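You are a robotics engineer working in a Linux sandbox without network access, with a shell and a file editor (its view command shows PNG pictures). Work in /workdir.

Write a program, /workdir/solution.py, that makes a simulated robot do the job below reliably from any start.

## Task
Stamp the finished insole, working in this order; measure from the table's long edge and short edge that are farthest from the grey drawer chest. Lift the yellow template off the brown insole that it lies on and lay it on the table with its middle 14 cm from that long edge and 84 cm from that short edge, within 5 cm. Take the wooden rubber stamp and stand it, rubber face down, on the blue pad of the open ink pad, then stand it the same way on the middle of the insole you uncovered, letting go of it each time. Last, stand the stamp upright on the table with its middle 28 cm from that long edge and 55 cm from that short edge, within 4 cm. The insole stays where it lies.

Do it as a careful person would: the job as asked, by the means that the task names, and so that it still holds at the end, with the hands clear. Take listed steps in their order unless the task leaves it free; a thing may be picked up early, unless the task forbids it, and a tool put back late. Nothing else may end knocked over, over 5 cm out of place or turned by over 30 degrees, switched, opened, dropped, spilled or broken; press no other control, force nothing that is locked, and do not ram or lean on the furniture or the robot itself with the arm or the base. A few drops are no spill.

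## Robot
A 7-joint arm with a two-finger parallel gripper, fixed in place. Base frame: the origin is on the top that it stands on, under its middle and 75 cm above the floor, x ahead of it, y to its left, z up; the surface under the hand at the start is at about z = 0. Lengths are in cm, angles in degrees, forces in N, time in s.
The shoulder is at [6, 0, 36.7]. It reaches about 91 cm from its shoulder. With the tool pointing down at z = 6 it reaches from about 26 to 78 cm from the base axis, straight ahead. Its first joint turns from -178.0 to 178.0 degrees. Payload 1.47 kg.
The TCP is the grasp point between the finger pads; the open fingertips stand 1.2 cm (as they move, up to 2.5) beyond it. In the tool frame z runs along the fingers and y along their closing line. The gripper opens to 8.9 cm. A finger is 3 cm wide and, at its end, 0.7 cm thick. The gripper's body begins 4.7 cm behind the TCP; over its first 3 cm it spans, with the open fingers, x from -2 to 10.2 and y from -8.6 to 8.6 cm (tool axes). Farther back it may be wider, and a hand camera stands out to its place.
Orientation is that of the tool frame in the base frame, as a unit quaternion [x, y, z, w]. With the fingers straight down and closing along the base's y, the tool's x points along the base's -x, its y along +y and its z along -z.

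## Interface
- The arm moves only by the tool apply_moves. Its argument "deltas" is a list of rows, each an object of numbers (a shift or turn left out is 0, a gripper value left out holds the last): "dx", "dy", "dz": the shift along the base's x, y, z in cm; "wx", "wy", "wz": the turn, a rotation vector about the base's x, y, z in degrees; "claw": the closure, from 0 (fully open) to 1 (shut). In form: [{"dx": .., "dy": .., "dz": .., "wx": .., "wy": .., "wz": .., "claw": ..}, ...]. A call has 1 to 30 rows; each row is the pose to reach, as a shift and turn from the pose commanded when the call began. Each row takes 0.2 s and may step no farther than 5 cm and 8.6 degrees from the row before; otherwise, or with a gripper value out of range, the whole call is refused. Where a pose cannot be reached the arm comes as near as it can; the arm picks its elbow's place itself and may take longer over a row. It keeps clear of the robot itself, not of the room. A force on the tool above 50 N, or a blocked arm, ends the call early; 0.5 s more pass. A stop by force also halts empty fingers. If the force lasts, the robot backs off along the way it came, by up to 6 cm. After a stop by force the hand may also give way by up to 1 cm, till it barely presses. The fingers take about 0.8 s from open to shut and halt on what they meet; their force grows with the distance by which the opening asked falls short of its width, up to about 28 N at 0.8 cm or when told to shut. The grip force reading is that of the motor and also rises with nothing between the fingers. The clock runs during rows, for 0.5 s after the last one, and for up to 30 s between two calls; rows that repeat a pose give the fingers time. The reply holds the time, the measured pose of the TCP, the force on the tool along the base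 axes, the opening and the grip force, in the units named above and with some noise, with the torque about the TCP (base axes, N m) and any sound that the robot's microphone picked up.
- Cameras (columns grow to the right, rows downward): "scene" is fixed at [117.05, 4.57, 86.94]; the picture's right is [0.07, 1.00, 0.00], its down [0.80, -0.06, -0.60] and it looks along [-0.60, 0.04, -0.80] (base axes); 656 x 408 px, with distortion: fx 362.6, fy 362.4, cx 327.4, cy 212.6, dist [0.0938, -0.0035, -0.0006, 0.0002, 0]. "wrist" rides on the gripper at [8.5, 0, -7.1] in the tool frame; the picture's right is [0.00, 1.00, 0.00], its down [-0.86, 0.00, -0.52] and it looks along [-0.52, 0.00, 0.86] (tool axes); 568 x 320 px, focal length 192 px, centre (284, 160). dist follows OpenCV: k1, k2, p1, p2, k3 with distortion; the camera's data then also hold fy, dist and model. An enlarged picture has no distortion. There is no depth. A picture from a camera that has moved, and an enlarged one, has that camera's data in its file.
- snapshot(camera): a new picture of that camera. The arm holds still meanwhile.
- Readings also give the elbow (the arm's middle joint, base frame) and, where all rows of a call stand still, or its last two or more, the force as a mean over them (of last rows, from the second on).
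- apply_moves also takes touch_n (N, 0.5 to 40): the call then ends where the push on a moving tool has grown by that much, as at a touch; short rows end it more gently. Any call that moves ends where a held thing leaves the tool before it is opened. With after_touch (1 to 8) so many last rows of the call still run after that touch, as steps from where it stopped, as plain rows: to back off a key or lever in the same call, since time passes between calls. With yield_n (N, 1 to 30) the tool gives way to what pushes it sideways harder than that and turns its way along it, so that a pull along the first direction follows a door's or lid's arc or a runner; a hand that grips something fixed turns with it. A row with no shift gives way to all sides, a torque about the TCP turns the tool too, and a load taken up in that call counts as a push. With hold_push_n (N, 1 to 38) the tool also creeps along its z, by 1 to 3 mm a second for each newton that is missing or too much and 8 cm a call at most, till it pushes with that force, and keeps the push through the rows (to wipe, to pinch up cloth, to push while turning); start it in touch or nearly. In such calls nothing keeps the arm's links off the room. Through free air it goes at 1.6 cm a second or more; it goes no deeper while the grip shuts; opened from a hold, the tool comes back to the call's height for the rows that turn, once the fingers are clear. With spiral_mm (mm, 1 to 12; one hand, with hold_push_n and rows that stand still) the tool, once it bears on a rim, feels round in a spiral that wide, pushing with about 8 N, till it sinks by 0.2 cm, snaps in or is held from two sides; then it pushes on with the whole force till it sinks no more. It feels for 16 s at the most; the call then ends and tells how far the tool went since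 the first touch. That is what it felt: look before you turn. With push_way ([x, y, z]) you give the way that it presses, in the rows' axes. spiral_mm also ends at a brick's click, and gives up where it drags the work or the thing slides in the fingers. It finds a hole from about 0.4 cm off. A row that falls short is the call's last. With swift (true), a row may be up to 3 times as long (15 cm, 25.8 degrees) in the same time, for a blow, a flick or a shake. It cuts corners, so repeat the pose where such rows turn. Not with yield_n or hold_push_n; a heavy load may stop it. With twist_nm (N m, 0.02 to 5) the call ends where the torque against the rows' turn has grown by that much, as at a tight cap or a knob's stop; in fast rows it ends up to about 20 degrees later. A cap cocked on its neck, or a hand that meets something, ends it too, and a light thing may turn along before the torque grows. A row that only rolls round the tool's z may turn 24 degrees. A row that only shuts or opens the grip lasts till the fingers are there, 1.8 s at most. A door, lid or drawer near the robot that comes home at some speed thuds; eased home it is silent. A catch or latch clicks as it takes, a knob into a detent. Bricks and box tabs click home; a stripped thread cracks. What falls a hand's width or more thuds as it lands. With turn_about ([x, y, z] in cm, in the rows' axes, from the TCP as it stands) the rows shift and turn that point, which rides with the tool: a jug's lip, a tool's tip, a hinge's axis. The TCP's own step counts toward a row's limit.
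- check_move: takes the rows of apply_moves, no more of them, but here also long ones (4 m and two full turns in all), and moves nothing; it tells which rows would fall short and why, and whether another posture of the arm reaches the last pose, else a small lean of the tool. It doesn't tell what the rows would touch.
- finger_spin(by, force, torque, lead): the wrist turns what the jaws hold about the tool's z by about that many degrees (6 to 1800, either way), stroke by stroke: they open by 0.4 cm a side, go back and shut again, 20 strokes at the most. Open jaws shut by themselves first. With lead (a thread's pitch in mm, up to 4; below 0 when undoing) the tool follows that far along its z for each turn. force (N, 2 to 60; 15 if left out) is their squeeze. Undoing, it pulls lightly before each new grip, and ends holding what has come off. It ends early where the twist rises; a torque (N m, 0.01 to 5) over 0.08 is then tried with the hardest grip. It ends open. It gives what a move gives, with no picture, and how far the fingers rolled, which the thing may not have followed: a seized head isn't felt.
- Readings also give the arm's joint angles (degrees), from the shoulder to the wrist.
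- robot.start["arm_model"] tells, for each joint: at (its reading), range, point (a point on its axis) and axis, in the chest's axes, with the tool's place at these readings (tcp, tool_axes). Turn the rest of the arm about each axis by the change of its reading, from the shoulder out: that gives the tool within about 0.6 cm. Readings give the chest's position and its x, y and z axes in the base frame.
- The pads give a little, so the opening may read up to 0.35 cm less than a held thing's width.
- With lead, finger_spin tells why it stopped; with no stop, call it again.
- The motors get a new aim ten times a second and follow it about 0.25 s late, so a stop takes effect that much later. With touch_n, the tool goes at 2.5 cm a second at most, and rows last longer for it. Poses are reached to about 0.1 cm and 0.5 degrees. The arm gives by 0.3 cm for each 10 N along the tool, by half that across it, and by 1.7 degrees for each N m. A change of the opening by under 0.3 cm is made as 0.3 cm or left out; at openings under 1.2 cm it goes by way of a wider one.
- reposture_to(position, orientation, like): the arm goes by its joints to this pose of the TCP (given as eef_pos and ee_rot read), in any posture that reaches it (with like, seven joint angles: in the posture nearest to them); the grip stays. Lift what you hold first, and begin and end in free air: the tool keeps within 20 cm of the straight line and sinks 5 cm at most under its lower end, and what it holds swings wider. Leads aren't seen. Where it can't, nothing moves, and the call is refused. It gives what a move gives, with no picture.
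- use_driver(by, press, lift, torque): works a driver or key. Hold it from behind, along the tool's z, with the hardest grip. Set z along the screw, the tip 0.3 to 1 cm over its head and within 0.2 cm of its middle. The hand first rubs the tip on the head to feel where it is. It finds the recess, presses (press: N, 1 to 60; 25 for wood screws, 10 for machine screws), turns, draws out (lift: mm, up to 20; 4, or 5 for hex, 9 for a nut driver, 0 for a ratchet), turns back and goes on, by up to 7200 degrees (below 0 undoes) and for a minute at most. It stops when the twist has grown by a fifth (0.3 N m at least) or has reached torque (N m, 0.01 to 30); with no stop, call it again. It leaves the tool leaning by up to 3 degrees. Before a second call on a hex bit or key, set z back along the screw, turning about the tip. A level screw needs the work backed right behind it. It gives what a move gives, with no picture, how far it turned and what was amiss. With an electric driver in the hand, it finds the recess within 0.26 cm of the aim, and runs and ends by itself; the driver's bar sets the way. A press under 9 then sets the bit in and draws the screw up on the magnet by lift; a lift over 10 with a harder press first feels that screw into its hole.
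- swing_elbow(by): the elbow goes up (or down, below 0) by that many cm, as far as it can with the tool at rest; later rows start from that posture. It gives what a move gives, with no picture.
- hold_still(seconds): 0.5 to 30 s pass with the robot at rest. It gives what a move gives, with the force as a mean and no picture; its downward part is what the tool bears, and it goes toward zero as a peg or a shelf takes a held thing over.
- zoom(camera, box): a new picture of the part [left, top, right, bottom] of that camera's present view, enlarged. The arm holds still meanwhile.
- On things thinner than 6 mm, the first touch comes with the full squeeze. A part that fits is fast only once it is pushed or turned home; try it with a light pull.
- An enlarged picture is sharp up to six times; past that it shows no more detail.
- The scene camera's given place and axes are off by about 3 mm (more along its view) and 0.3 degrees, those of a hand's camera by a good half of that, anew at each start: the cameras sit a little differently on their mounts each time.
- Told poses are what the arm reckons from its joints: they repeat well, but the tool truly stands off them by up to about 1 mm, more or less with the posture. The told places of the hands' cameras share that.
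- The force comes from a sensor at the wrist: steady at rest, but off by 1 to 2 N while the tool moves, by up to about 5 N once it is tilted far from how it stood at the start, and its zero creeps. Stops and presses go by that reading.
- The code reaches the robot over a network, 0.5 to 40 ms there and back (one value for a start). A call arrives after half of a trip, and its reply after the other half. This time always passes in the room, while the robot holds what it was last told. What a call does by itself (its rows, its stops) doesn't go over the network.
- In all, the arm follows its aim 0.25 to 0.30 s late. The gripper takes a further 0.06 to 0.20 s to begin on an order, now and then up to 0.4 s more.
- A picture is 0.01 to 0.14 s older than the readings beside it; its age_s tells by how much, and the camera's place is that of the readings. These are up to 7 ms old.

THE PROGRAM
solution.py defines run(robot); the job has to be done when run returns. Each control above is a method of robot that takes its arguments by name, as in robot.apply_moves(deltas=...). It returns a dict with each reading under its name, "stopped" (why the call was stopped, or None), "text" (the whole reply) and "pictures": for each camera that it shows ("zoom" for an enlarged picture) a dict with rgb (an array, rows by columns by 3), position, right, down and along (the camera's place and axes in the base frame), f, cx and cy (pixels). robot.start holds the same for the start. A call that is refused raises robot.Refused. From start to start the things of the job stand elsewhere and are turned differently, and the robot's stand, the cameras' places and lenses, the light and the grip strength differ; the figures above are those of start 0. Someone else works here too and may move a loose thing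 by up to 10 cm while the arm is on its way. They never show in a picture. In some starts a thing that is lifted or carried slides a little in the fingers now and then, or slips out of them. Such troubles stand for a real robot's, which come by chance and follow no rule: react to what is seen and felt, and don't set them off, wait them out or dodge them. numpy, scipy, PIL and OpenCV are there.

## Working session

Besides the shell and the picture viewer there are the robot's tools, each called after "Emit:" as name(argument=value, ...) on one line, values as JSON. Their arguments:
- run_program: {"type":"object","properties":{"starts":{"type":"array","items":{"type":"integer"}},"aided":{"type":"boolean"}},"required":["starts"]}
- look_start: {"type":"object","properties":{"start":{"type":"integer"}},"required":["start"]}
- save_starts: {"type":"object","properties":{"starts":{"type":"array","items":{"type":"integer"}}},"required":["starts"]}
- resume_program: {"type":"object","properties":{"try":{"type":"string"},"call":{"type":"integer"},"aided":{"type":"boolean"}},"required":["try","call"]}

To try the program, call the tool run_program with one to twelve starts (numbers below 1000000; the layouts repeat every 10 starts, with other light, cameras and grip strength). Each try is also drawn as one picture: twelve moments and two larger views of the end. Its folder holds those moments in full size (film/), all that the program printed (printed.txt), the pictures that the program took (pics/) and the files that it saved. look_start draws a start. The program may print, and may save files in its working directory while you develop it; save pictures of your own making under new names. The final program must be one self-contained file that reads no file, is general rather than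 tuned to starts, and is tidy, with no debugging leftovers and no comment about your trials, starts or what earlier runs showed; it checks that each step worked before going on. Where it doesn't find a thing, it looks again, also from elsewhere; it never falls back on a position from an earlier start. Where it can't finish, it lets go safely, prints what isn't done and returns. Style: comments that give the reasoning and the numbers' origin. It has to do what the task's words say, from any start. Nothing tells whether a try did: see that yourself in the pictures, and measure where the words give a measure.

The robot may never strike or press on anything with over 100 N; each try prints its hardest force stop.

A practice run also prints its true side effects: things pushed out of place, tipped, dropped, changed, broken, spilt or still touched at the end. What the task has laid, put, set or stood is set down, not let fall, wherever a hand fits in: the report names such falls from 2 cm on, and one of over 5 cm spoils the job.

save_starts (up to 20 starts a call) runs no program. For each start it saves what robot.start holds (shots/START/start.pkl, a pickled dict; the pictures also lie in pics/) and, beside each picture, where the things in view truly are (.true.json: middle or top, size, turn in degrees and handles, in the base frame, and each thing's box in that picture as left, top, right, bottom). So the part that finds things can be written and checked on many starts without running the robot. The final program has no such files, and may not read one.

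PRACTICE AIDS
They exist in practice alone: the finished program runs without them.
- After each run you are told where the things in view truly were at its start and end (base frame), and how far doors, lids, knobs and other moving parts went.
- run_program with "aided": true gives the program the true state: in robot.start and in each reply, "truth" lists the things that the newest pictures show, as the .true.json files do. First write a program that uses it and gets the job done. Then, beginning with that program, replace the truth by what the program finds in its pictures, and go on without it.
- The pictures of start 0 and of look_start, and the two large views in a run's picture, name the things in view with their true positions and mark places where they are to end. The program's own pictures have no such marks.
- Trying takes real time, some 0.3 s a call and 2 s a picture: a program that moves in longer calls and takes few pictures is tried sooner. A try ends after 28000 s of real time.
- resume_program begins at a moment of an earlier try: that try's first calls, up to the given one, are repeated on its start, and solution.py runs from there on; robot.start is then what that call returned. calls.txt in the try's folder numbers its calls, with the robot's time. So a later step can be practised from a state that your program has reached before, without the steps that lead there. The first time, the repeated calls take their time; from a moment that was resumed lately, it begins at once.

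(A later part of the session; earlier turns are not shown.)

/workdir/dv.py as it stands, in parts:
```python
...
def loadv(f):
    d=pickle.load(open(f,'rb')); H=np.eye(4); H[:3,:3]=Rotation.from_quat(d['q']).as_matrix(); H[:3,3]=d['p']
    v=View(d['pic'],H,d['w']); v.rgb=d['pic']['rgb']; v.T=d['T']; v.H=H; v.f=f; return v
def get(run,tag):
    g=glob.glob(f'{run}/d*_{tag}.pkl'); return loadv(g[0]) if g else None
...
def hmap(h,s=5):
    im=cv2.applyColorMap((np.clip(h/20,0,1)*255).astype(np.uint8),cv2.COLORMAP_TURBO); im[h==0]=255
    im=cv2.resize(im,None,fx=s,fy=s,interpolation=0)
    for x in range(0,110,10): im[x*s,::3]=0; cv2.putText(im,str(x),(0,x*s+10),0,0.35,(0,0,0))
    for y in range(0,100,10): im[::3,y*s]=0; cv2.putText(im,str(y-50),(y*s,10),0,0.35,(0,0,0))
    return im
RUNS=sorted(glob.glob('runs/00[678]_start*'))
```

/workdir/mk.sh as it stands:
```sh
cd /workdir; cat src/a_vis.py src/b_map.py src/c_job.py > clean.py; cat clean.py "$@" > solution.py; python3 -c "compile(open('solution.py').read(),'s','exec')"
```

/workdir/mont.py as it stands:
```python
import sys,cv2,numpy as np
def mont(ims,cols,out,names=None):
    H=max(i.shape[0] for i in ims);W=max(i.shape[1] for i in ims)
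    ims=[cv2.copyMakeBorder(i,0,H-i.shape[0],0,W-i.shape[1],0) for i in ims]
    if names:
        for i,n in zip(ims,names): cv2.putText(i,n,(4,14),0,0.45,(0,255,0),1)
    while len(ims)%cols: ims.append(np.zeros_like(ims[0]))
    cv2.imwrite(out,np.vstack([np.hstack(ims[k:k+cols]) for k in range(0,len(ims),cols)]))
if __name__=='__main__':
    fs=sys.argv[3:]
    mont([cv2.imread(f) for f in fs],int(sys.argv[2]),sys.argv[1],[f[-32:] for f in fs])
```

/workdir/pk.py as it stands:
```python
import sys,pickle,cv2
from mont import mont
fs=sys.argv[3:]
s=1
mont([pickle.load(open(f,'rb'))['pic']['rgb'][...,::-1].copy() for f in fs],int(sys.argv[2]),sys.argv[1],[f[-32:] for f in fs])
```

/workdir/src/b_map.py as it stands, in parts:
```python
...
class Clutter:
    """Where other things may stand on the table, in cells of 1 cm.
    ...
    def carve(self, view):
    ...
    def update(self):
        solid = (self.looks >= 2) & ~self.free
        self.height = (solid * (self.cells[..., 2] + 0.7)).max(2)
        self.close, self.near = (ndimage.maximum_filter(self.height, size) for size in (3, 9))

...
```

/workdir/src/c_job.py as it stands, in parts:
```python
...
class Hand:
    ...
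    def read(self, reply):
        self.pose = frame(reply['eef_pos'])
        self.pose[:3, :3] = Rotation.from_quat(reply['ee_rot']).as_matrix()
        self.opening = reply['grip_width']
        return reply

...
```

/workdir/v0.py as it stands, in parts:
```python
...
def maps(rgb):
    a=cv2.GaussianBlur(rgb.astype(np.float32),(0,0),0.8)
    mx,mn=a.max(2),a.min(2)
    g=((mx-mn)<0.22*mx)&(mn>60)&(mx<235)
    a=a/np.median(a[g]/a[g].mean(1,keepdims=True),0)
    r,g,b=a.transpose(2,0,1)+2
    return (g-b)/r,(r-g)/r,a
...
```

```bash
cd /workdir && ls runs/010_start20 | head -80 | tr '\n' ' '; cut -c1-190 runs/010_start20/log.txt | sed 's/ j \[.*//' 
```

```text
calls.txt d000_pic.pkl d001_pic.pkl d002_pic.pkl d003_pic.pkl d004_pic.pkl d005_pic.pkl d006_pic.pkl d007_pic.pkl d008_pic.pkl d009_pic.pkl d010_pic.pkl d011_pic.pkl d012_pic.pkl d013_pic.pkl d014_pic.pkl d015_pic.pkl d016_pic.pkl d017_pic.pkl d018_pic.pkl d019_pic.pkl d020_pic.pkl d021_pic.pkl d022_pic.pkl d023_pic.pkl d024_pic.pkl d025_pic.pkl d026_pic.pkl d027_pic.pkl d028_pic.pkl d029_pic.pkl d030_pic.pkl d031_pic.pkl d032_pic.pkl d033_pic.pkl d034_pic.pkl d035_pic.pkl d036_pic.pkl d037_pic.pkl d038_pic.pkl d039_pic.pkl d040_pic.pkl d041_pic.pkl d042_pic.pkl d043_pic.pkl d044_pic.pkl d045_pic.pkl d046_pic.pkl d047_pic.pkl d048_pic.pkl d049_pic.pkl d050_pic.pkl d051_pic.pkl d052_pic.pkl d053_pic.pkl d054_pic.pkl d055_pic.pkl d056_pic.pkl d057_pic.pkl d058_pic.pkl d059_pic.pkl d060_pic.pkl d061_pic.pkl d062_pic.pkl d063_pic.pkl d064_pic.pkl d065_pic.pkl d066_pic.pkl d067_pic.pkl d068_pic.pkl d069_pic.pkl film film.png log.txt pics printed.txt solution.py       * template [42.5 23.8  1. ] -72.0 8
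      * er stamp [70.4 17.8  3.9] -56.0 0
      *  pad_top [56.6 -5.4  1.4] 82.0 None
      * t insole [48.1 19.   0.6] -90.0 0
  #1 apply 0.8 [53.12, 5.36, 23.51] y360 l0 F [0.0, 0.1, 0.2] w 8.88 0.0
  #2 apply 1.9 [53.09, 5.31, 34.03] y360 l0 F [-0.1, 0.0, -0.4] w 8.88 0.0
  #3 repos 7.3 [45.05, 9.98, 38.07] y100 l0 F [-0.2, 0.1, 0.1] w 8.88 0.0
  #4 apply 9.3 [59.93, 7.97, 44.93] y100 l15 F [-0.1, 0.1, -0.1] w 8.88 0.1
  #5 pic 0
  #6 apply 12.3 [48.02, -3.95, 33.97] y160 l25 F [0.0, 0.4, 0.1] w 8.88 0.1
  #7 pic 1
  #8 apply 17.0 [68.88, 16.82, 27.35] y259 l8 F [-0.1, -0.4, 0.3] w 8.88 0.1
  #9 apply 18.0 [69.99, 18.07, 27.0] y265 l10 F [-0.1, 0.3, -0.2] w 8.88 0.1
  #10 pic 2
  #11 apply 20.6 [38.02, 17.96, 27.03] y290 l10 F [-0.1, 0.1, -0.1] w 8.88 0.2
  #12 pic 3
SEARCH ('template', '[42.52 23.85  0.93] ypr[108.   1.  -5.] tilt 5', 0.96)
SEARCH ('stamp', '[70.45 18.03  3.86] ypr[123.   0.   0.] tilt 0', 0.87)
SEARCH ('ink pad', '[56.59 -5.21  1.41] ypr[82.  0. -0.] tilt 0', 0.96)
SURVEY (array([114.88,  34.88]), '[30.81 21.78  0.57] ypr[118.   0.   0.] tilt 0')
  #13 apply 30.9 [34.06, 14.44, 20.99] y288 l15 F [0.0, 0.1, -0.3] w 8.88 0.1
  #14 pic 4
  #15 apply 33.1 [54.95, 21.15, 20.99] y288 l15 F [-0.5, 0.2, -0.1] w 8.88 0.2
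  #16 pic 5
UPDATE ('template', '[42.49 24.06  1.09] ypr[108.   2.  -5.] tilt 5', 0.97)
  #17 check every row is in reach
PLAN ('[40.4 29.6  2.5] y288 l5', '[30.81 21.78  0.57] ypr[118.   0.   0.] tilt 0')
  #18 apply 34.2 [54.92, 21.16, 20.97] y288 l15 F [-0.3, -0.1, 0.0] w 8.88 0.1
  #19 apply 36.8 [39.88, 29.71, 8.47] y288 l5 F [-0.2, 0.6, 0.3] w 8.88 0.2
  #20 pic 6
  #21 apply 40.4 [40.4, 29.58, 2.5] y288 l5 F [-0.3, 0.4, 0.2] w 8.88 0.0
  #22 apply 42.1 [40.43, 29.64, 2.64] y288 l5 F [-0.5, 1.2, 4.0] w 6.87 26.3
      * template [42.9 24.   1.1] -70.0 7
TAKE (True, '[42.57 24.1   1.09] ypr[108.   2.  -5.] tilt 5')
  #23 pic 7
  #24 apply 43.3 [40.35, 29.56, 4.91] y288 l5 F [0.0, 0.0, -0.4] w 6.87 27.1
      * template [42.9 23.9  3.4] -70.0 7
  #25 pic 8
SLIDE 0.11
  #26 apply 45.2 [35.96, 35.21, 5.09] y291 l4 F [0.0, 0.1, -0.3] w 6.87 26.3
      * template [38.6 29.6  3.4] -67.0 6
  #27 pic 9
SLIDE 0.08
  #28 apply 46.7 [32.2, 37.03, 4.97] y293 l3 F [-0.1, 0.2, -0.5] w 6.87 26.6
      * template [35.1 31.6  3.2] -65.0 4
  #29 pic 10
SLIDE 0.08
  #30 apply 48.1 [29.71, 33.77, 4.94] y296 l2 F [0.0, 0.4, -0.5] w 6.87 26.7
      * template [32.8 28.5  3.1] -62.0 3
  #31 pic 11
SLIDE 0.08
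  #32 apply 50.0 [27.86, 26.91, 4.8] y298 l0 F [-0.1, 0.5, -0.4] w 6.87 26.5
      * template [31.1 21.8  2.9] -60.0 2
  #33 pic 12
SLIDE 0.08
  #34 apply 52.7 [27.97, 26.88, 2.41] y298 l0 F [0.0, 0.0, 1.0] w 6.87 26.4
      * template [31.2 21.7  0.6] -60.0 2
  #35 apply 53.9 [27.97, 26.88, 2.4] y298 l0 F [0.0, 0.4, 0.2] w 8.88 0.0
      * template [31.2 21.7  0.5] -60.0 1
  #36 apply 55.2 [27.87, 26.92, 8.46] y298 l0 F [-0.1, 0.3, -0.1] w 8.88 0.1
  #37 apply 57.8 [24.1, 10.9, 20.93] y298 l15 F [-0.1, 0.3, -0.1] w 8.88 0.1
  #38 pic 13
  #39 apply 60.1 [43.64, 21.34, 21.0] y298 l15 F [-0.2, 0.3, 0.0] w 8.88 0.1
  #40 pic 14
UPDATE ('template', '[31.1  21.93  0.58] ypr[120.   0.  -0.] tilt 0', 0.97)
BRING ('done', 'template', np.float64(0.79))
  #41 apply 63.9 [37.16, 20.25, 28.91] y213 l15 F [0.0, 0.5, 0.1] w 8.88 0.0
  #42 pic 15
FIND_INSOLE [48.03 19.25  0.8 ] ypr[91.  0.  0.] tilt 0
  #43 apply 66.3 [61.41, 26.93, 21.01] y196 l15 F [0.1, 0.3, 0.0] w 8.88 0.1
  #44 pic 16
  #45 apply 68.6 [67.17, 5.69, 21.0] y196 l15 F [-0.2, 0.4, -0.2] w 8.88 0.1
  #46 pic 17
UPDATE ('stamp', '[70.55 18.01  3.88] ypr[121.  -1.  -0.] tilt 1', 0.82)
  #47 check every row is in reach
PLAN ('[70.8 18.2  6.3] y220 l45', '[56.58 -5.21  5.26] ypr[82.  0. -0.] tilt 0')
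  #48 apply 70.5 [67.13, 5.75, 21.0] y196 l15 F [-0.2, 0.3, -0.2] w 6.15 0.1
  #49 apply 73.6 [67.59, 15.39, 10.54] y220 l45 F [-0.1, 0.4, 0.1] w 6.15 0.0
  #50 pic 18
  #51 apply 77.1 [70.73, 18.11, 6.26] y220 l45 F [-0.3, 0.7, 0.1] w 6.15 0.1
  #52 apply 78.4 [70.71, 18.18, 6.33] y220 l45 F [0.3, 0.1, 0.6] w 2.61 27.9
TAKE (True, '[70.49 18.04  3.88] ypr[121.  -1.  -0.] tilt 1')
  #53 pic 19
  #54 apply 79.7 [70.79, 18.18, 8.84] y220 l45 F [-0.2, 0.7, -0.5] w 2.61 27.8
      * er stamp [70.5 17.8  6.4] -56.0 0
  #55 pic 20
SLIDE 0.00
  #56 apply 81.3 [66.36, 16.22, 8.79] y215 l45 F [-0.3, 0.6, -0.5] w 2.61 27.9
      * er stamp [66.  15.9  6.3] -62.0 0
  #57 pic 21
SLIDE 0.00
  #58 apply 82.7 [62.83, 13.77, 8.89] y209 l45 F [-0.2, 0.5, 0.1] w 2.49 0.1
      * er stamp [62.3 13.5  3.9] -78.0 0
  #59 pic 22
SLIDE 0.00
  #60 apply 84.2 [59.81, 11.25, 8.94] y203 l45 F [1.5, 2.0, 3.5] w 2.19 28.0
      * er stamp [59.3 11.   3.9] -83.0 1
  #61 pic 23
SLIDE 0.00
!! The stamp slid in the fingers.
  #62 apply 85.4 [59.78, 11.17, 8.89] y203 l45 F [0.5, 0.4, 0.9] w 2.19 27.9
      * er stamp [59.3 10.9  3.9] -83.0 0
  #63 apply 86.7 [59.73, 11.17, 8.85] y203 l45 F [-0.2, 0.6, -0.1] w 6.15 0.1
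  #64 apply 88.1 [55.78, 9.46, 13.15] y203 l45 F [-0.1, 0.6, 0.0] w 6.21 0.1
  #65 apply 90.5 [55.48, -0.96, 21.01] y192 l15 F [-0.1, 0.5, -0.1] w 6.15 0.0
  #66 pic 24
  #67 apply 92.8 [51.06, 20.65, 20.99] y192 l15 F [0.0, 0.3, 0.1] w 6.15 0.0
  #68 pic 25
UPDATE ('stamp', '[59.46 11.14  3.9 ] ypr[97. -0.  0.] tilt 0', 0.84)
  #69 check every row is in reach
PLAN ('[59.8 11.1  6.3] y180 l45', '[56.58 -5.21  5.26] ypr[82.  0. -0.] tilt 0')
  #70 apply 94.2 [51.08, 20.61, 21.0] y191 l15 F [0.0, 0.3, 0.2] w 6.15 0.1
  #71 apply 96.8 [55.54, 11.15, 10.62] y180 l45 F [-0.1, 0.7, 0.1] w 6.15 0.0
  #72 pic 26
  #73 apply 100.2 [59.71, 11.02, 6.19] y180 l45 F [-0.2, 0.5, 0.0] w 6.15 0.1
  #74 apply 101.5 [59.7, 11.02, 6.18] y180 l45 F [-0.3, 0.2, 0.3] w 2.61 28.0
TAKE (True, '[59.44 11.04  3.86] ypr[97. -0.  0.] tilt 0')
  #75 pic 27
  #76 apply 102.8 [59.68, 11.04, 8.73] y180 l45 F [-0.2, 0.5, -0.3] w 2.61 28.0
      * er stamp [59.3 11.   6.4] -83.0 0
  #77 pic 28
SLIDE 0.00
  #78 apply 104.2 [57.45, 8.11, 8.64] y177 l45 F [-0.1, 0.5, -0.5] w 2.61 28.0
      * er stamp [57.   8.1  6.4] -86.0 1
  #79 pic 29
SLIDE 0.00
  #80 apply 105.5 [55.73, 4.96, 8.74] y174 l45 F [-0.2, 0.7, -0.5] w 2.61 28.0
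      * er stamp [55.3  5.   6.5] -89.0 1
  #81 pic 30
SLIDE 0.00
  #82 apply 106.7 [55.16, 1.73, 8.66] y171 l45 F [-0.3, 0.5, -0.2] w 2.61 28.0
      * er stamp [54.7  1.7  6.4] -92.0 1
  #83 pic 31
SLIDE 0.00
  #84 apply 108.0 [55.65, -1.67, 8.68] y167 l45 F [-0.4, 0.6, -0.3] w 2.61 28.0
      * er stamp [55.2 -1.6  6.4] -96.0 1
  #85 pic 32
SLIDE 0.00
  #86 apply 109.5 [56.86, -5.34, 8.7] y165 l45 F [0.0, 0.5, -0.2] w 2.61 27.9
      * er stamp [56.4 -5.3  6.4] -98.0 1
  #87 pic 33
SLIDE 0.00
  #88 apply 111.3 [56.9, -5.29, 7.58] y165 l45 F [-0.1, 0.7, -0.3] w 2.61 27.9
      * er stamp [56.4 -5.2  5.3] -97.0 0
  #89 apply 112.5 [56.9, -5.29, 7.57] y165 l45 F [-0.1, 0.6, 0.0] w 6.15 0.1
  #90 apply 113.6 [52.72, -4.14, 11.76] y165 l45 F [-0.1, 0.3, -0.1] w 6.15 0.1
  #91 apply 116.2 [51.41, 6.43, 21.02] y174 l15 F [0.0, 0.4, 0.3] w 6.15 0.0
  #92 pic 34
  #93 apply 118.4 [49.13, -15.56, 21.04] y174 l15 F [0.0, 0.8, 0.3] w 6.15 0.1
  #94 pic 35
SEARCH ('stamp', '[56.68 -5.32  5.1 ] ypr[84.  6.  0.] tilt 6', 0.73)
UPDATE ('stamp', '[56.7  -5.11  5.34] ypr[84. -0.  0.] tilt 0', 0.77)
SEARCH ('ink pad', '[57.03 -5.32  1.41] ypr[84. -0.  0.] tilt 0', 0.69)
UPDATE ('ink pad', '[57.04 -5.37  1.42] ypr[82.  0. -0.] tilt 0', 0.69)
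BRING ('done', 'stamp', np.float64(0.56))
  #95 apply 122.3 [49.28, -15.42, 21.05] y174 l15 F [-0.1, 0.3, 0.1] w 6.15 0.1
  #96 pic 36
  #97 apply 124.5 [51.43, 6.56, 21.0] y174 l15 F [-0.2, 0.3, 0.1] w 6.15 0.0
  #98 pic 37
SEARCH ('stamp', '[56.66 -5.13  5.31] ypr[84.  1. -0.] tilt 1', 0.78)
UPDATE ('stamp', '[56.66 -5.13  5.31] ypr[84.  1. -0.] tilt 1', 0.78)
  #99 check every row is in reach
PLAN ('[56.7 -5.1  7.6] y320 l0', '[48.03 19.25  4.65] ypr[91.  0.  0.] tilt 0')
  #100 apply 127.3 [51.43, 6.53, 20.99] y174 l15 F [0.0, 0.4, 0.4] w 6.15 0.1
  #101 apply 131.9 [55.64, -2.67, 20.96] y290 l3 F [0.1, 0.3, 0.2] w 6.15 0.0
  #102 apply 133.9 [56.57, -5.08, 13.64] y320 l0 F [-0.2, 0.3, 0.5] w 6.15 0.0
  #103 pic 38
  #104 apply 137.6 [56.7, -5.33, 6.9] y320 l0 F [0.0, 0.2, 0.5] w 6.15 0.0
  #105 apply 138.7 [56.7, -5.34, 6.9] y320 l0 F [-0.1, 0.0, 0.6] w 2.55 27.6
TAKE (True, '[56.66 -5.37  4.64] ypr[84.  1. -0.] tilt 1')
  #106 pic 39
  #107 apply 139.8 [56.67, -5.35, 8.67] y320 l0 F [0.1, 0.2, -0.3] w 2.55 28.1
      * er stamp [56.5 -5.2  7. ] -97.0 0
  #108 pic 40
SLIDE 0.09
  #109 apply 141.2 [55.43, -1.85, 8.66] y321 l0 F [0.0, 0.1, -0.1] w 2.55 27.6
      * er stamp [55.2 -1.7  7. ] -96.0 0
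  #110 pic 41
SLIDE 0.09
  #111 apply 142.7 [54.28, 1.61, 8.71] y322 l1 F [0.1, 0.2, 0.0] w 2.55 27.7
      * er stamp [54.1  1.8  7.1] -95.0 1
  #112 pic 42
SLIDE 0.09
  #113 apply 144.2 [52.96, 5.25, 8.63] y323 l0 F [0.0, 0.3, 0.1] w 2.55 28.2
      * er stamp [52.7  5.4  7. ] -94.0 0
  #114 pic 43
SLIDE 0.15
  #115 apply 145.7 [51.78, 8.7, 8.67] y323 l1 F [0.0, 0.3, -0.1] w 2.55 28.0
      * er stamp [51.6  8.9  7. ] -94.0 1
  #116 pic 44
SLIDE 0.23
  #117 apply 147.1 [50.54, 12.22, 8.64] y325 l1 F [0.2, 0.2, 0.1] w 2.55 27.2
      * er stamp [50.3 12.4  7. ] -92.0 1
  #118 pic 45
SLIDE 0.23
  #119 apply 148.6 [49.34, 15.76, 8.57] y326 l1 F [0.1, 0.2, -0.2] w 2.55 27.6
      * er stamp [49.1 15.9  6.9] -91.0 1
  #120 pic 46
SLIDE 0.23
  #121 apply 150.1 [48.09, 19.16, 8.58] y326 l1 F [0.2, 0.1, -0.3] w 2.55 27.5
      * er stamp [47.8 19.3  6.9] -91.0 1
  #122 pic 47
SLIDE 0.23
  #123 apply 152.7 [48.13, 19.22, 6.41] y327 l1 F [0.3, 0.2, -0.1] w 2.55 28.2
      * er stamp [47.9 19.4  4.8] -91.0 3
  #124 apply 153.9 [48.06, 19.18, 6.41] y327 l1 F [0.1, 0.5, 0.2] w 6.24 0.0
      * er stamp [47.7 19.3  4.7] -91.0 4
  #125 apply 155.0 [48.02, 19.14, 12.44] y327 l1 F [-0.1, 0.2, 0.1] w 6.24 0.1
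  #126 apply 159.7 [47.08, 8.42, 21.0] y223 l13 F [0.0, 0.4, 0.3] w 6.24 0.0
  #127 apply 161.1 [46.81, 6.6, 20.98] y205 l15 F [-0.1, 0.4, 0.4] w 6.24 0.0
  #128 pic 48
  #129 apply 163.5 [37.71, 26.58, 20.94] y205 l15 F [0.0, 0.3, 0.3] w 6.24 0.1
  #130 pic 49
UPDATE ('stamp', '[47.94 19.53  4.83] ypr[88. -3.  0.] tilt 3', 0.96)
UPDATE ('insole', '[48.14 19.24  0.81] ypr[91. -0. -0.] tilt 0', 0.99)
BRING ('done', 'stamp', np.float64(0.7))
  #131 apply 165.1 [37.49, 26.78, 21.06] y205 l15 F [0.2, 0.4, 0.2] w 6.24 0.0
  #132 pic 50
  #133 apply 167.3 [46.8, 6.77, 20.96] y205 l15 F [-0.1, 0.8, 0.2] w 6.24 0.0
  #134 pic 51
UPDATE ('stamp', '[47.93 19.52  4.86] ypr[89. -3. -0.] tilt 3', 0.95)
  #135 check every row is in reach
PLAN ('[47.9 19.4  7.2] y260 l0', '[59.88  6.88  3.85] ypr[100.   0.   0.] tilt 0')
  #136 apply 168.9 [46.79, 6.79, 20.98] y205 l15 F [0.0, 0.8, 0.3] w 6.24 0.2
  #137 apply 172.2 [47.95, 19.37, 13.21] y260 l0 F [-0.1, 0.0, -0.2] w 6.24 0.0
  #138 pic 52
  #139 apply 175.9 [47.88, 19.55, 7.04] y260 l0 F [0.1, 0.4, 0.3] w 6.24 0.1
  #140 apply 177.6 [47.84, 19.54, 7.05] y260 l0 F [0.1, 0.5, 0.1] w 2.61 27.9
TAKE (True, '[47.83 19.59  4.83] ypr[89. -3. -0.] tilt 3')
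  #141 pic 53
  #142 apply 178.7 [47.82, 19.48, 8.84] y260 l0 F [-0.1, 0.3, -0.3] w 2.61 27.9
      * er stamp [47.8 19.3  6.5] -91.0 4
  #143 pic 54
SLIDE 0.07
  #144 apply 179.9 [50.23, 17.03, 8.63] y262 l1 F [0.1, 0.5, -0.1] w 2.61 27.9
      * er stamp [50.2 16.8  6.3] -89.0 3
  #145 pic 55
SLIDE 0.07
  #146 apply 181.2 [52.64, 14.51, 8.62] y264 l1 F [-0.2, 0.4, 0.4] w 2.49 27.7
      * er stamp [52.5 14.1  4.5] -74.0 5
  #147 pic 56
SLIDE 0.70
!! The stamp slid in the fingers.
  #148 apply 182.2 [52.68, 14.54, 10.68] y265 l1 F [0.0, 0.4, -0.2] w 2.49 27.7
      * er stamp [52.5 14.2  6.5] -73.0 5
  #149 pic 57
  #150 apply 183.6 [55.0, 11.97, 10.64] y266 l2 F [0.0, 0.8, -0.2] w 2.49 28.1
      * er stamp [54.8 11.6  6.5] -72.0 4
  #151 pic 58
  #152 apply 184.8 [57.5, 9.45, 10.57] y269 l2 F [0.1, 0.5, -0.3] w 2.49 28.0
      * er stamp [57.3  9.   6.4] -69.0 5
  #153 pic 59
  #154 apply 187.5 [57.58, 9.48, 8.09] y269 l2 F [-0.3, 0.6, 0.3] w 2.49 28.4
      * er stamp [57.4  9.   4. ] -69.0 5
  #155 apply 188.9 [57.58, 9.48, 8.08] y269 l2 F [0.0, 0.4, 0.2] w 6.15 0.1
      * er stamp [57.   8.9  3.9] -69.0 0
  #156 apply 190.2 [57.5, 9.69, 14.14] y269 l2 F [0.3, 0.6, 0.3] w 6.15 0.1
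  #157 apply 194.2 [49.35, 19.11, 20.98] y190 l15 F [0.0, 0.3, 0.4] w 6.15 0.0
  #158 pic 60
  #159 apply 196.4 [53.22, -2.56, 20.99] y190 l15 F [-0.1, 0.6, 0.1] w 6.15 0.1
  #160 pic 61
UPDATE ('stamp', '[57.25  9.1   3.93] ypr[109.  -1.  -0.] tilt 1', 0.81)
  #161 check every row is in reach
PLAN ('[57.2  9.1  6.2] y260 l0', '[59.88  6.88  3.85] ypr[120.   0.   0.] tilt 0')
  #162 apply 197.9 [53.22, -2.53, 20.99] y190 l15 F [-0.2, 0.5, 0.3] w 6.15 0.1
  #163 apply 201.9 [57.3, 9.07, 12.22] y260 l0 F [0.0, 0.6, 0.3] w 6.15 0.0
  #164 pic 62
  #165 apply 205.5 [57.14, 9.08, 6.18] y260 l0 F [-0.4, 0.6, 0.3] w 6.15 0.2
  #166 apply 206.9 [57.14, 9.08, 6.2] y260 l0 F [-0.6, 0.4, 0.7] w 2.55 27.7
      * er stamp [57.1  8.9  3.9] -69.0 1
TAKE (True, '[57.15  9.1   3.87] ypr[109.  -1.  -0.] tilt 1')
  #167 pic 63
  #168 apply 208.1 [57.15, 9.07, 8.77] y260 l0 F [0.0, 0.3, -0.1] w 2.55 28.6
      * er stamp [57.1  8.9  6.4] -69.0 1
  #169 pic 64
SLIDE 0.07
  #170 apply 209.4 [59.87, 6.96, 8.66] y271 l1 F [-0.5, 0.4, -0.4] w 2.55 27.6
      * er stamp [59.8  6.7  6.3] -58.0 1
  #171 pic 65
SLIDE 0.07
  #172 apply 212.1 [59.82, 6.89, 6.21] y271 l1 F [-0.4, 0.0, 0.6] w 2.55 27.5
      * er stamp [59.8  6.6  3.9] -58.0 1
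  #173 apply 213.2 [59.82, 6.89, 6.21] y271 l1 F [-0.2, 0.3, 0.2] w 6.21 0.1
      * er stamp [59.8  6.6  3.9] -58.0 0
  #174 apply 214.5 [59.83, 6.92, 12.27] y271 l1 F [-0.2, 0.3, 0.2] w 6.21 0.1
  #175 apply 218.9 [52.11, 17.02, 20.94] y187 l15 F [-0.4, 0.3, 0.3] w 6.21 0.2
  #176 pic 66
  #177 apply 221.3 [54.91, -4.86, 20.97] y187 l15 F [-0.4, 0.3, 0.2] w 6.21 0.0
  #178 pic 67
UPDATE ('stamp', '[60.02  6.78  3.88] ypr[120.   0.  -0.] tilt 0', 0.83)
BRING ('done', 'stamp', np.float64(0.21))
  #179 apply 225.9 [43.76, 21.99, 21.02] y300 l15 F [-0.1, 0.0, 0.2] w 6.21 0.1
  #180 pic 68
  #181 apply 228.1 [24.89, 10.85, 21.04] y300 l15 F [-0.2, 0.4, 0.1] w 6.21 0.0
  #182 pic 69
UPDATE ('template', '[31.1  21.94  0.59] ypr[120.   0.   0.] tilt 0', 0.97)
BRING ('done', 'template', np.float64(0.8))
!! The insole is stamped, and the template and the stamp are in their places.
```

View /workdir/runs/010_start20/film.png

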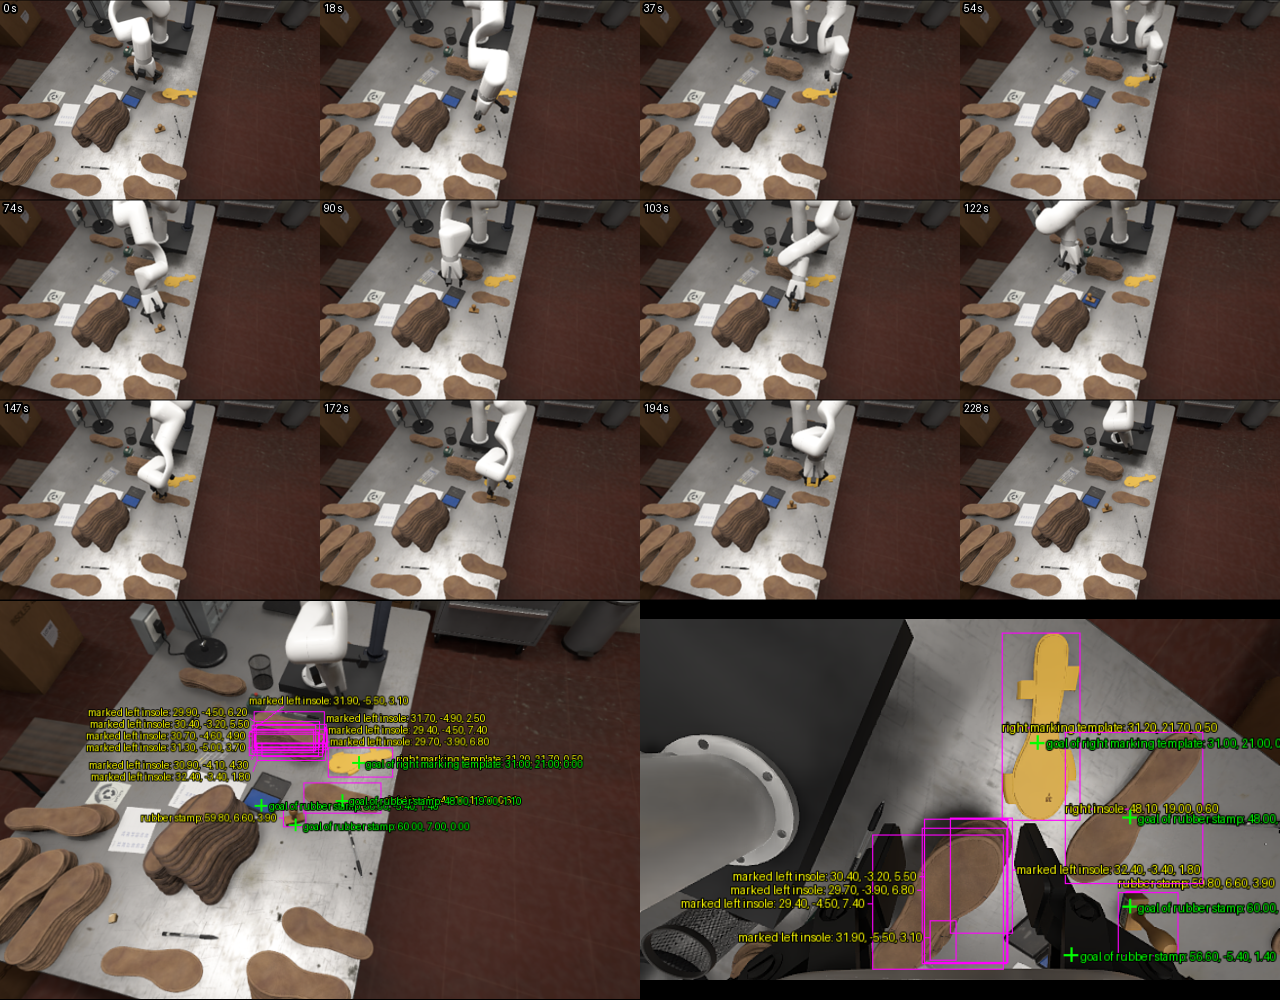

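```bash
cd /workdir && R=runs/010_start20; python3 pk.py view/a1.png 3 $R/d018_pic.pkl $R/d019_pic.pkl $R/d021_pic.pkl $R/d022_pic.pkl $R/d023_pic.pkl $R/d032_pic.pkl $R/d039_pic.pkl $R/d055_pic.pkl $R/d056_pic.pkl
```

```text
(no output)
```

View /workdir/view/a1.png

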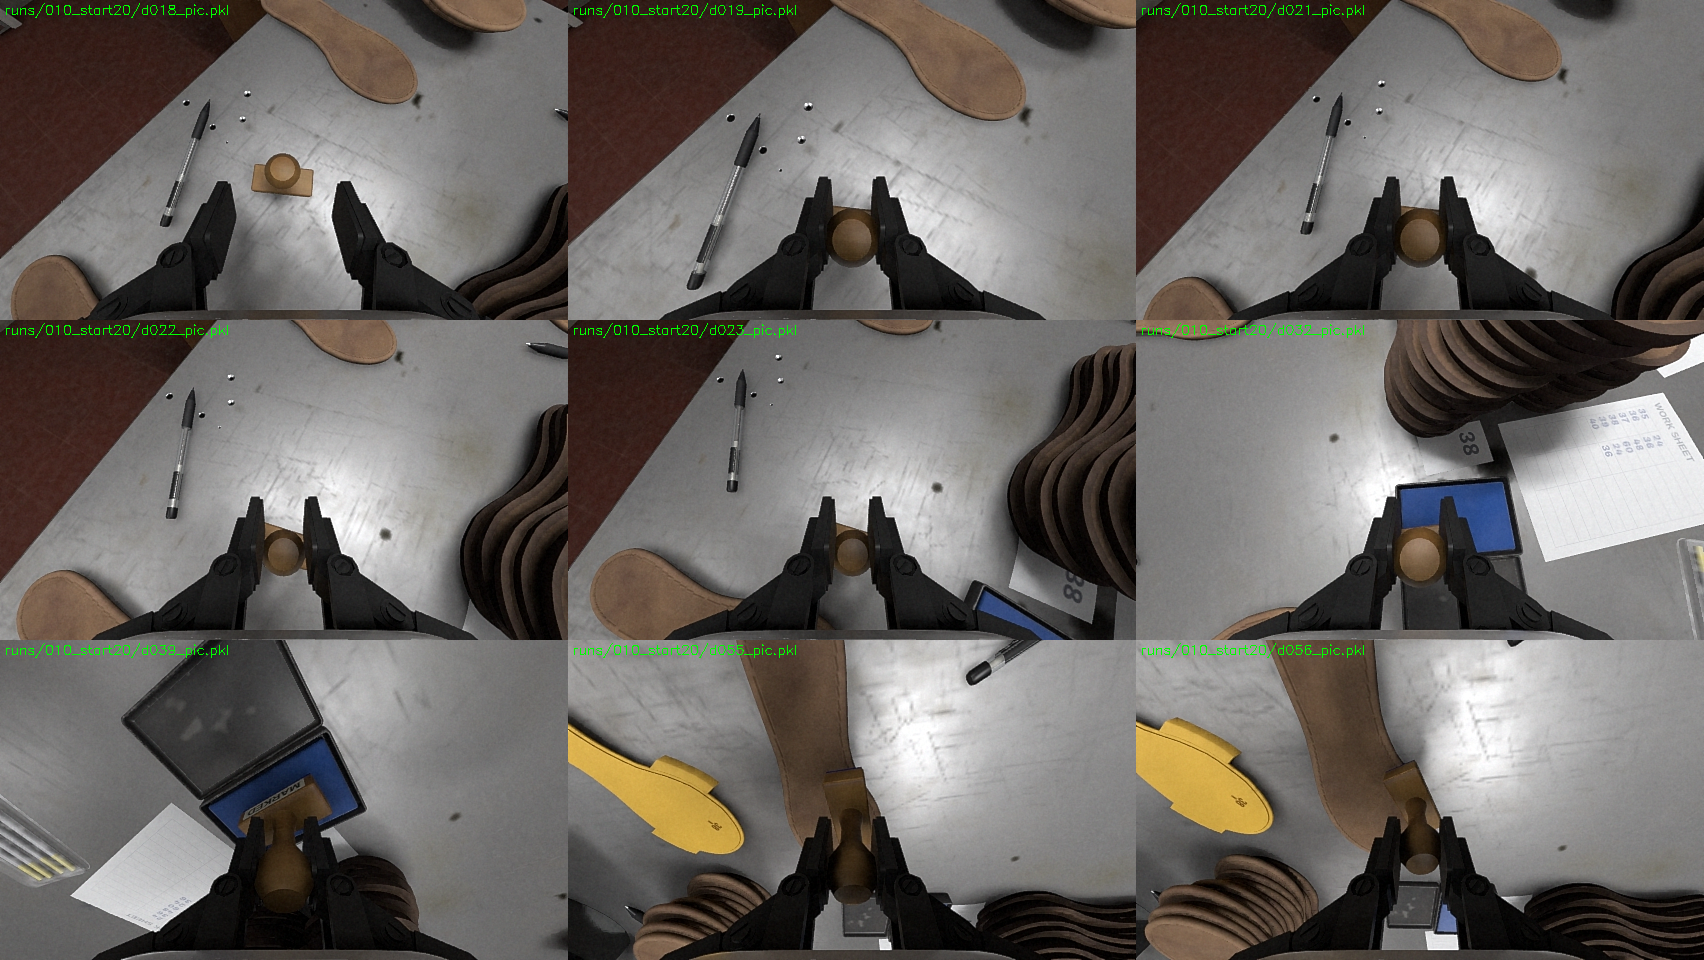

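```bash
cd /workdir && cat t_slide.py t_map.py; ls runs; ls runs/008_start7 | tr '\n' ' '; nproc
```

```text
from dv import *
st=make_stamp(); tp=make_template()
for run in RUNS:
    out=[]
    for k in '012':
        v,w=get(run,'sheld'+k),get(run,'scarry'+k)
        if not w: continue
        st.pose=frame(v.H[:3,3]-[0,0,6.7],v.T['rubber stamp'][1])
        rel=lambda v:(placed(np.linalg.inv(v.H),v.T['rubber stamp'][0]),wrap(v.T['rubber stamp'][1]-heading(v.H[:,1]),180))
        out.append('%.2f (true %.1f %3.0f)'%(Hold(st,v,v.H).slide(w),np.linalg.norm(rel(v)[0]-rel(w)[0]),wrap(rel(v)[1]-rel(w)[1],180)))
    v,w=get(run,'tgrip'),get(run,'theld')
    if w:
        c,y,_=v.T['right marking template']; tp.pose=frame(c-[0,0,0.5],y+180)
        rel=lambda v:placed(np.linalg.inv(v.H),v.T['right marking template'][0])
        out.append('tpl %.2f (true %.1f)'%(Hold(tp,v,v.H).slide(w),np.linalg.norm(rel(v)-rel(w))))
    print(run[5:].ljust(11),' | '.join(out),flush=True)
v,w=get('runs/007_start1','sheld0'),get('runs/008_start11','sheld0'); st.pose=frame(v.H[:3,3]-[0,0,6.7],v.T['rubber stamp'][1]); print(Hold(st,v,v.H).slide(w))
from dv import *
tp=make_template()
ims=[]
for run in RUNS:
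    vs=[v for v in (get(run,t) for t in('survey','survey2','survey3')) if v]
    c=find_corner(vs)
    v=get(run,'ilook'); s=''
    if v and v.T['right marking template'][0][0]<34:
        ins=measure_insole(v,placed(frame((42.6,23.8,0.5),108),tp.points))
        s='none' if ins is None else (ins.centre().round(2),round(heading(ins.pose[:,0]),1),v.T['right insole'][:2],round(ins.fit([v],ins.pose)[1],2))
    print(run[5:],c[:2,3].round(2),heading(c[:,0]),s)
    if run[5:] in('008_start9','008_start14','008_start13'):
        cl=Clutter(); t=time.time()
        for v in vs: cl.carve(v)
        print(time.time()-t); a=hmap(cl.height)
        for t in('tlook','thover','ttop','ilook','slook0','shover0'): cl.carve(get(run,t))
        ims+=[a,hmap(cl.height)]
mont(ims[0::2]+ims[1::2],3,'view/m1.png')
002_start5
003_start0
004_start0
005_start3
006_start3
007_start0
007_start1
007_start2
007_start4
007_start5
007_start6
008_start10
008_start11
008_start12
008_start13
008_start14
008_start15
008_start5
008_start7
008_start8
008_start9
009_start13
009_start4
010_start20
calls.txt d00_survey.pkl d01_survey2.pkl d02_survey3.pkl d03_tlook.pkl d04_thover.pkl d05_tgrip.pkl d06_theld.pkl d07_ttop.pkl d08_ilook.pkl d09_slook0.pkl d10_shover0.pkl d11_sheld0.pkl d12_scarry0.pkl d13_sdone0.pkl d14_slook1.pkl d15_shover1.pkl d16_sheld1.pkl d17_scarry1.pkl d18_sdone1.pkl d19_slook2.pkl d20_shover2.pkl d21_sheld2.pkl d22_scarry2.pkl d23_sdone2.pkl film film.png log.txt pics printed.txt solution.py 2
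```

```bash
cd /workdir && cat > t_h2.py <<'E'
from dv import *
run=sys.argv[1]; idx=[list(map(int,a.split(','))) for a in sys.argv[2:]]
cl=Clutter(); ims=[]
for g in idx:
    for k in g: cl.carve(loadv(f'{run}/d{k:03d}_pic.pkl'))
    ims.append(hmap(cl.height))
mont(ims,3,'view/m1.png')
E
python3 t_h2.py runs/010_start20 0,1,2,3 4,5,13,14,15,16,17 24,25,34,35,36,37; R=runs/010_start20; python3 pk.py view/a1.png 2 $R/d000_pic.pkl $R/d001_pic.pkl $R/d002_pic.pkl $R/d003_pic.pkl
```

```text
(no output)
```

View /workdir/view/m1.png

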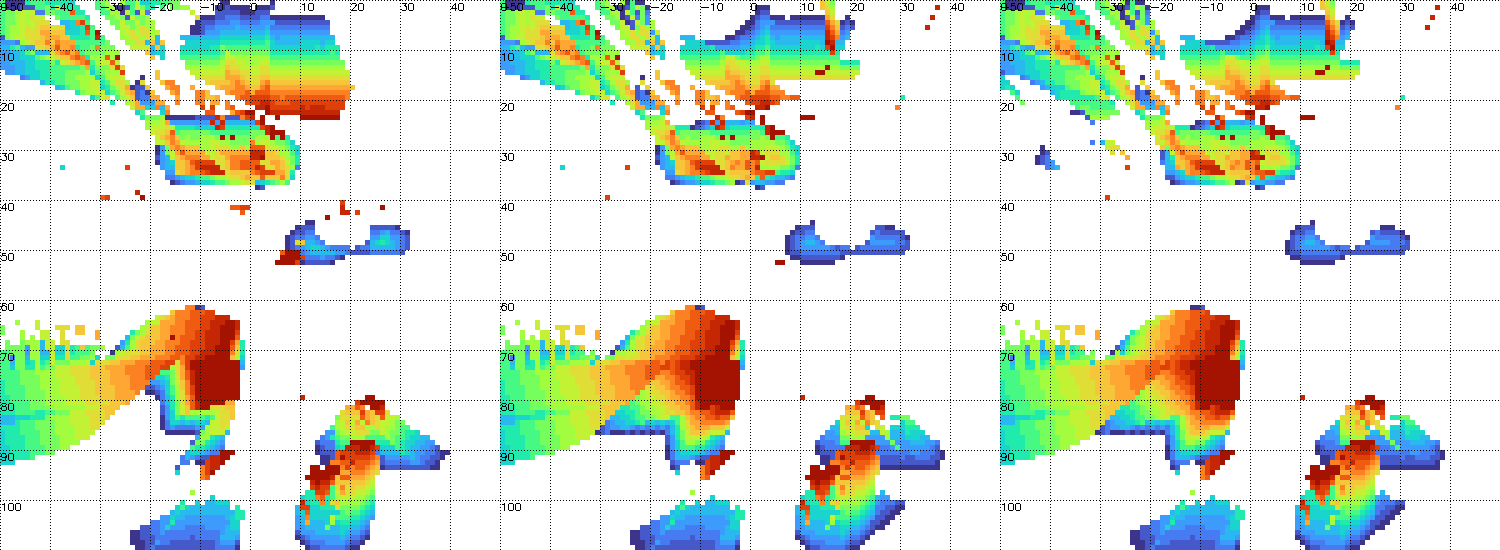

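View /workdir/view/a1.png

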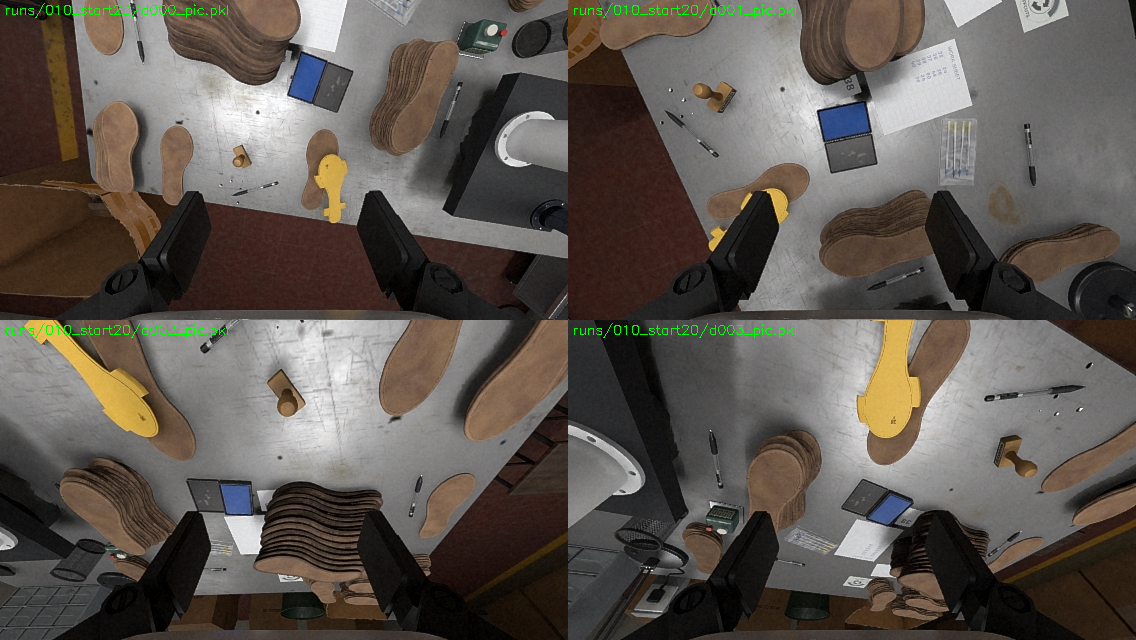

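```bash
cd /workdir && python3 - <<'E'
import re
p='src/b_map.py'; s=open(p).read()
s=s.replace("""        solid = (self.looks >= 2) & ~self.free
""","""        # Nothing floats: a cell needs another under it, and things overhang by 45 degrees at most.
        solid = ~self.free
        for k in range(1, solid.shape[2]):
            solid[:, :, k] &= ndimage.maximum_filter(solid[:, :, k - 1], 3)
        solid &= self.looks >= 2
""")
open(p,'w').write(s)
E
python3 t_h2.py runs/010_start20 0,1,2,3 4,5,13,14,15,16,17 24,25,34,35,36,37
cat > t_s2.py <<'E'
from dv import *
ims=[]
def crop(v):
    a=v.rgb[120:300,224:344,::-1]; m=v.maps['wood'][120:300,224:344]
    c=np.stack([np.maximum(-m,0)*255,np.maximum(m,0)*255,m*0],-1).astype(np.uint8)
    return np.vstack([np.clip(a*1.8,0,255).astype(np.uint8),c])
R='runs/010_start20'
for k in (19,21,22,23,27,32,33,39,47,53,56): ims.append(crop(loadv(f'{R}/d{k:03d}_pic.pkl')))
for run in RUNS[::2]:
    for t in('sheld0','scarry0'):
        v=get(run,t)
        if v: ims.append(crop(v))
mont(ims[:28],14,'view/a1.png')
E
python3 t_s2.py
```

```text
(no output)
```

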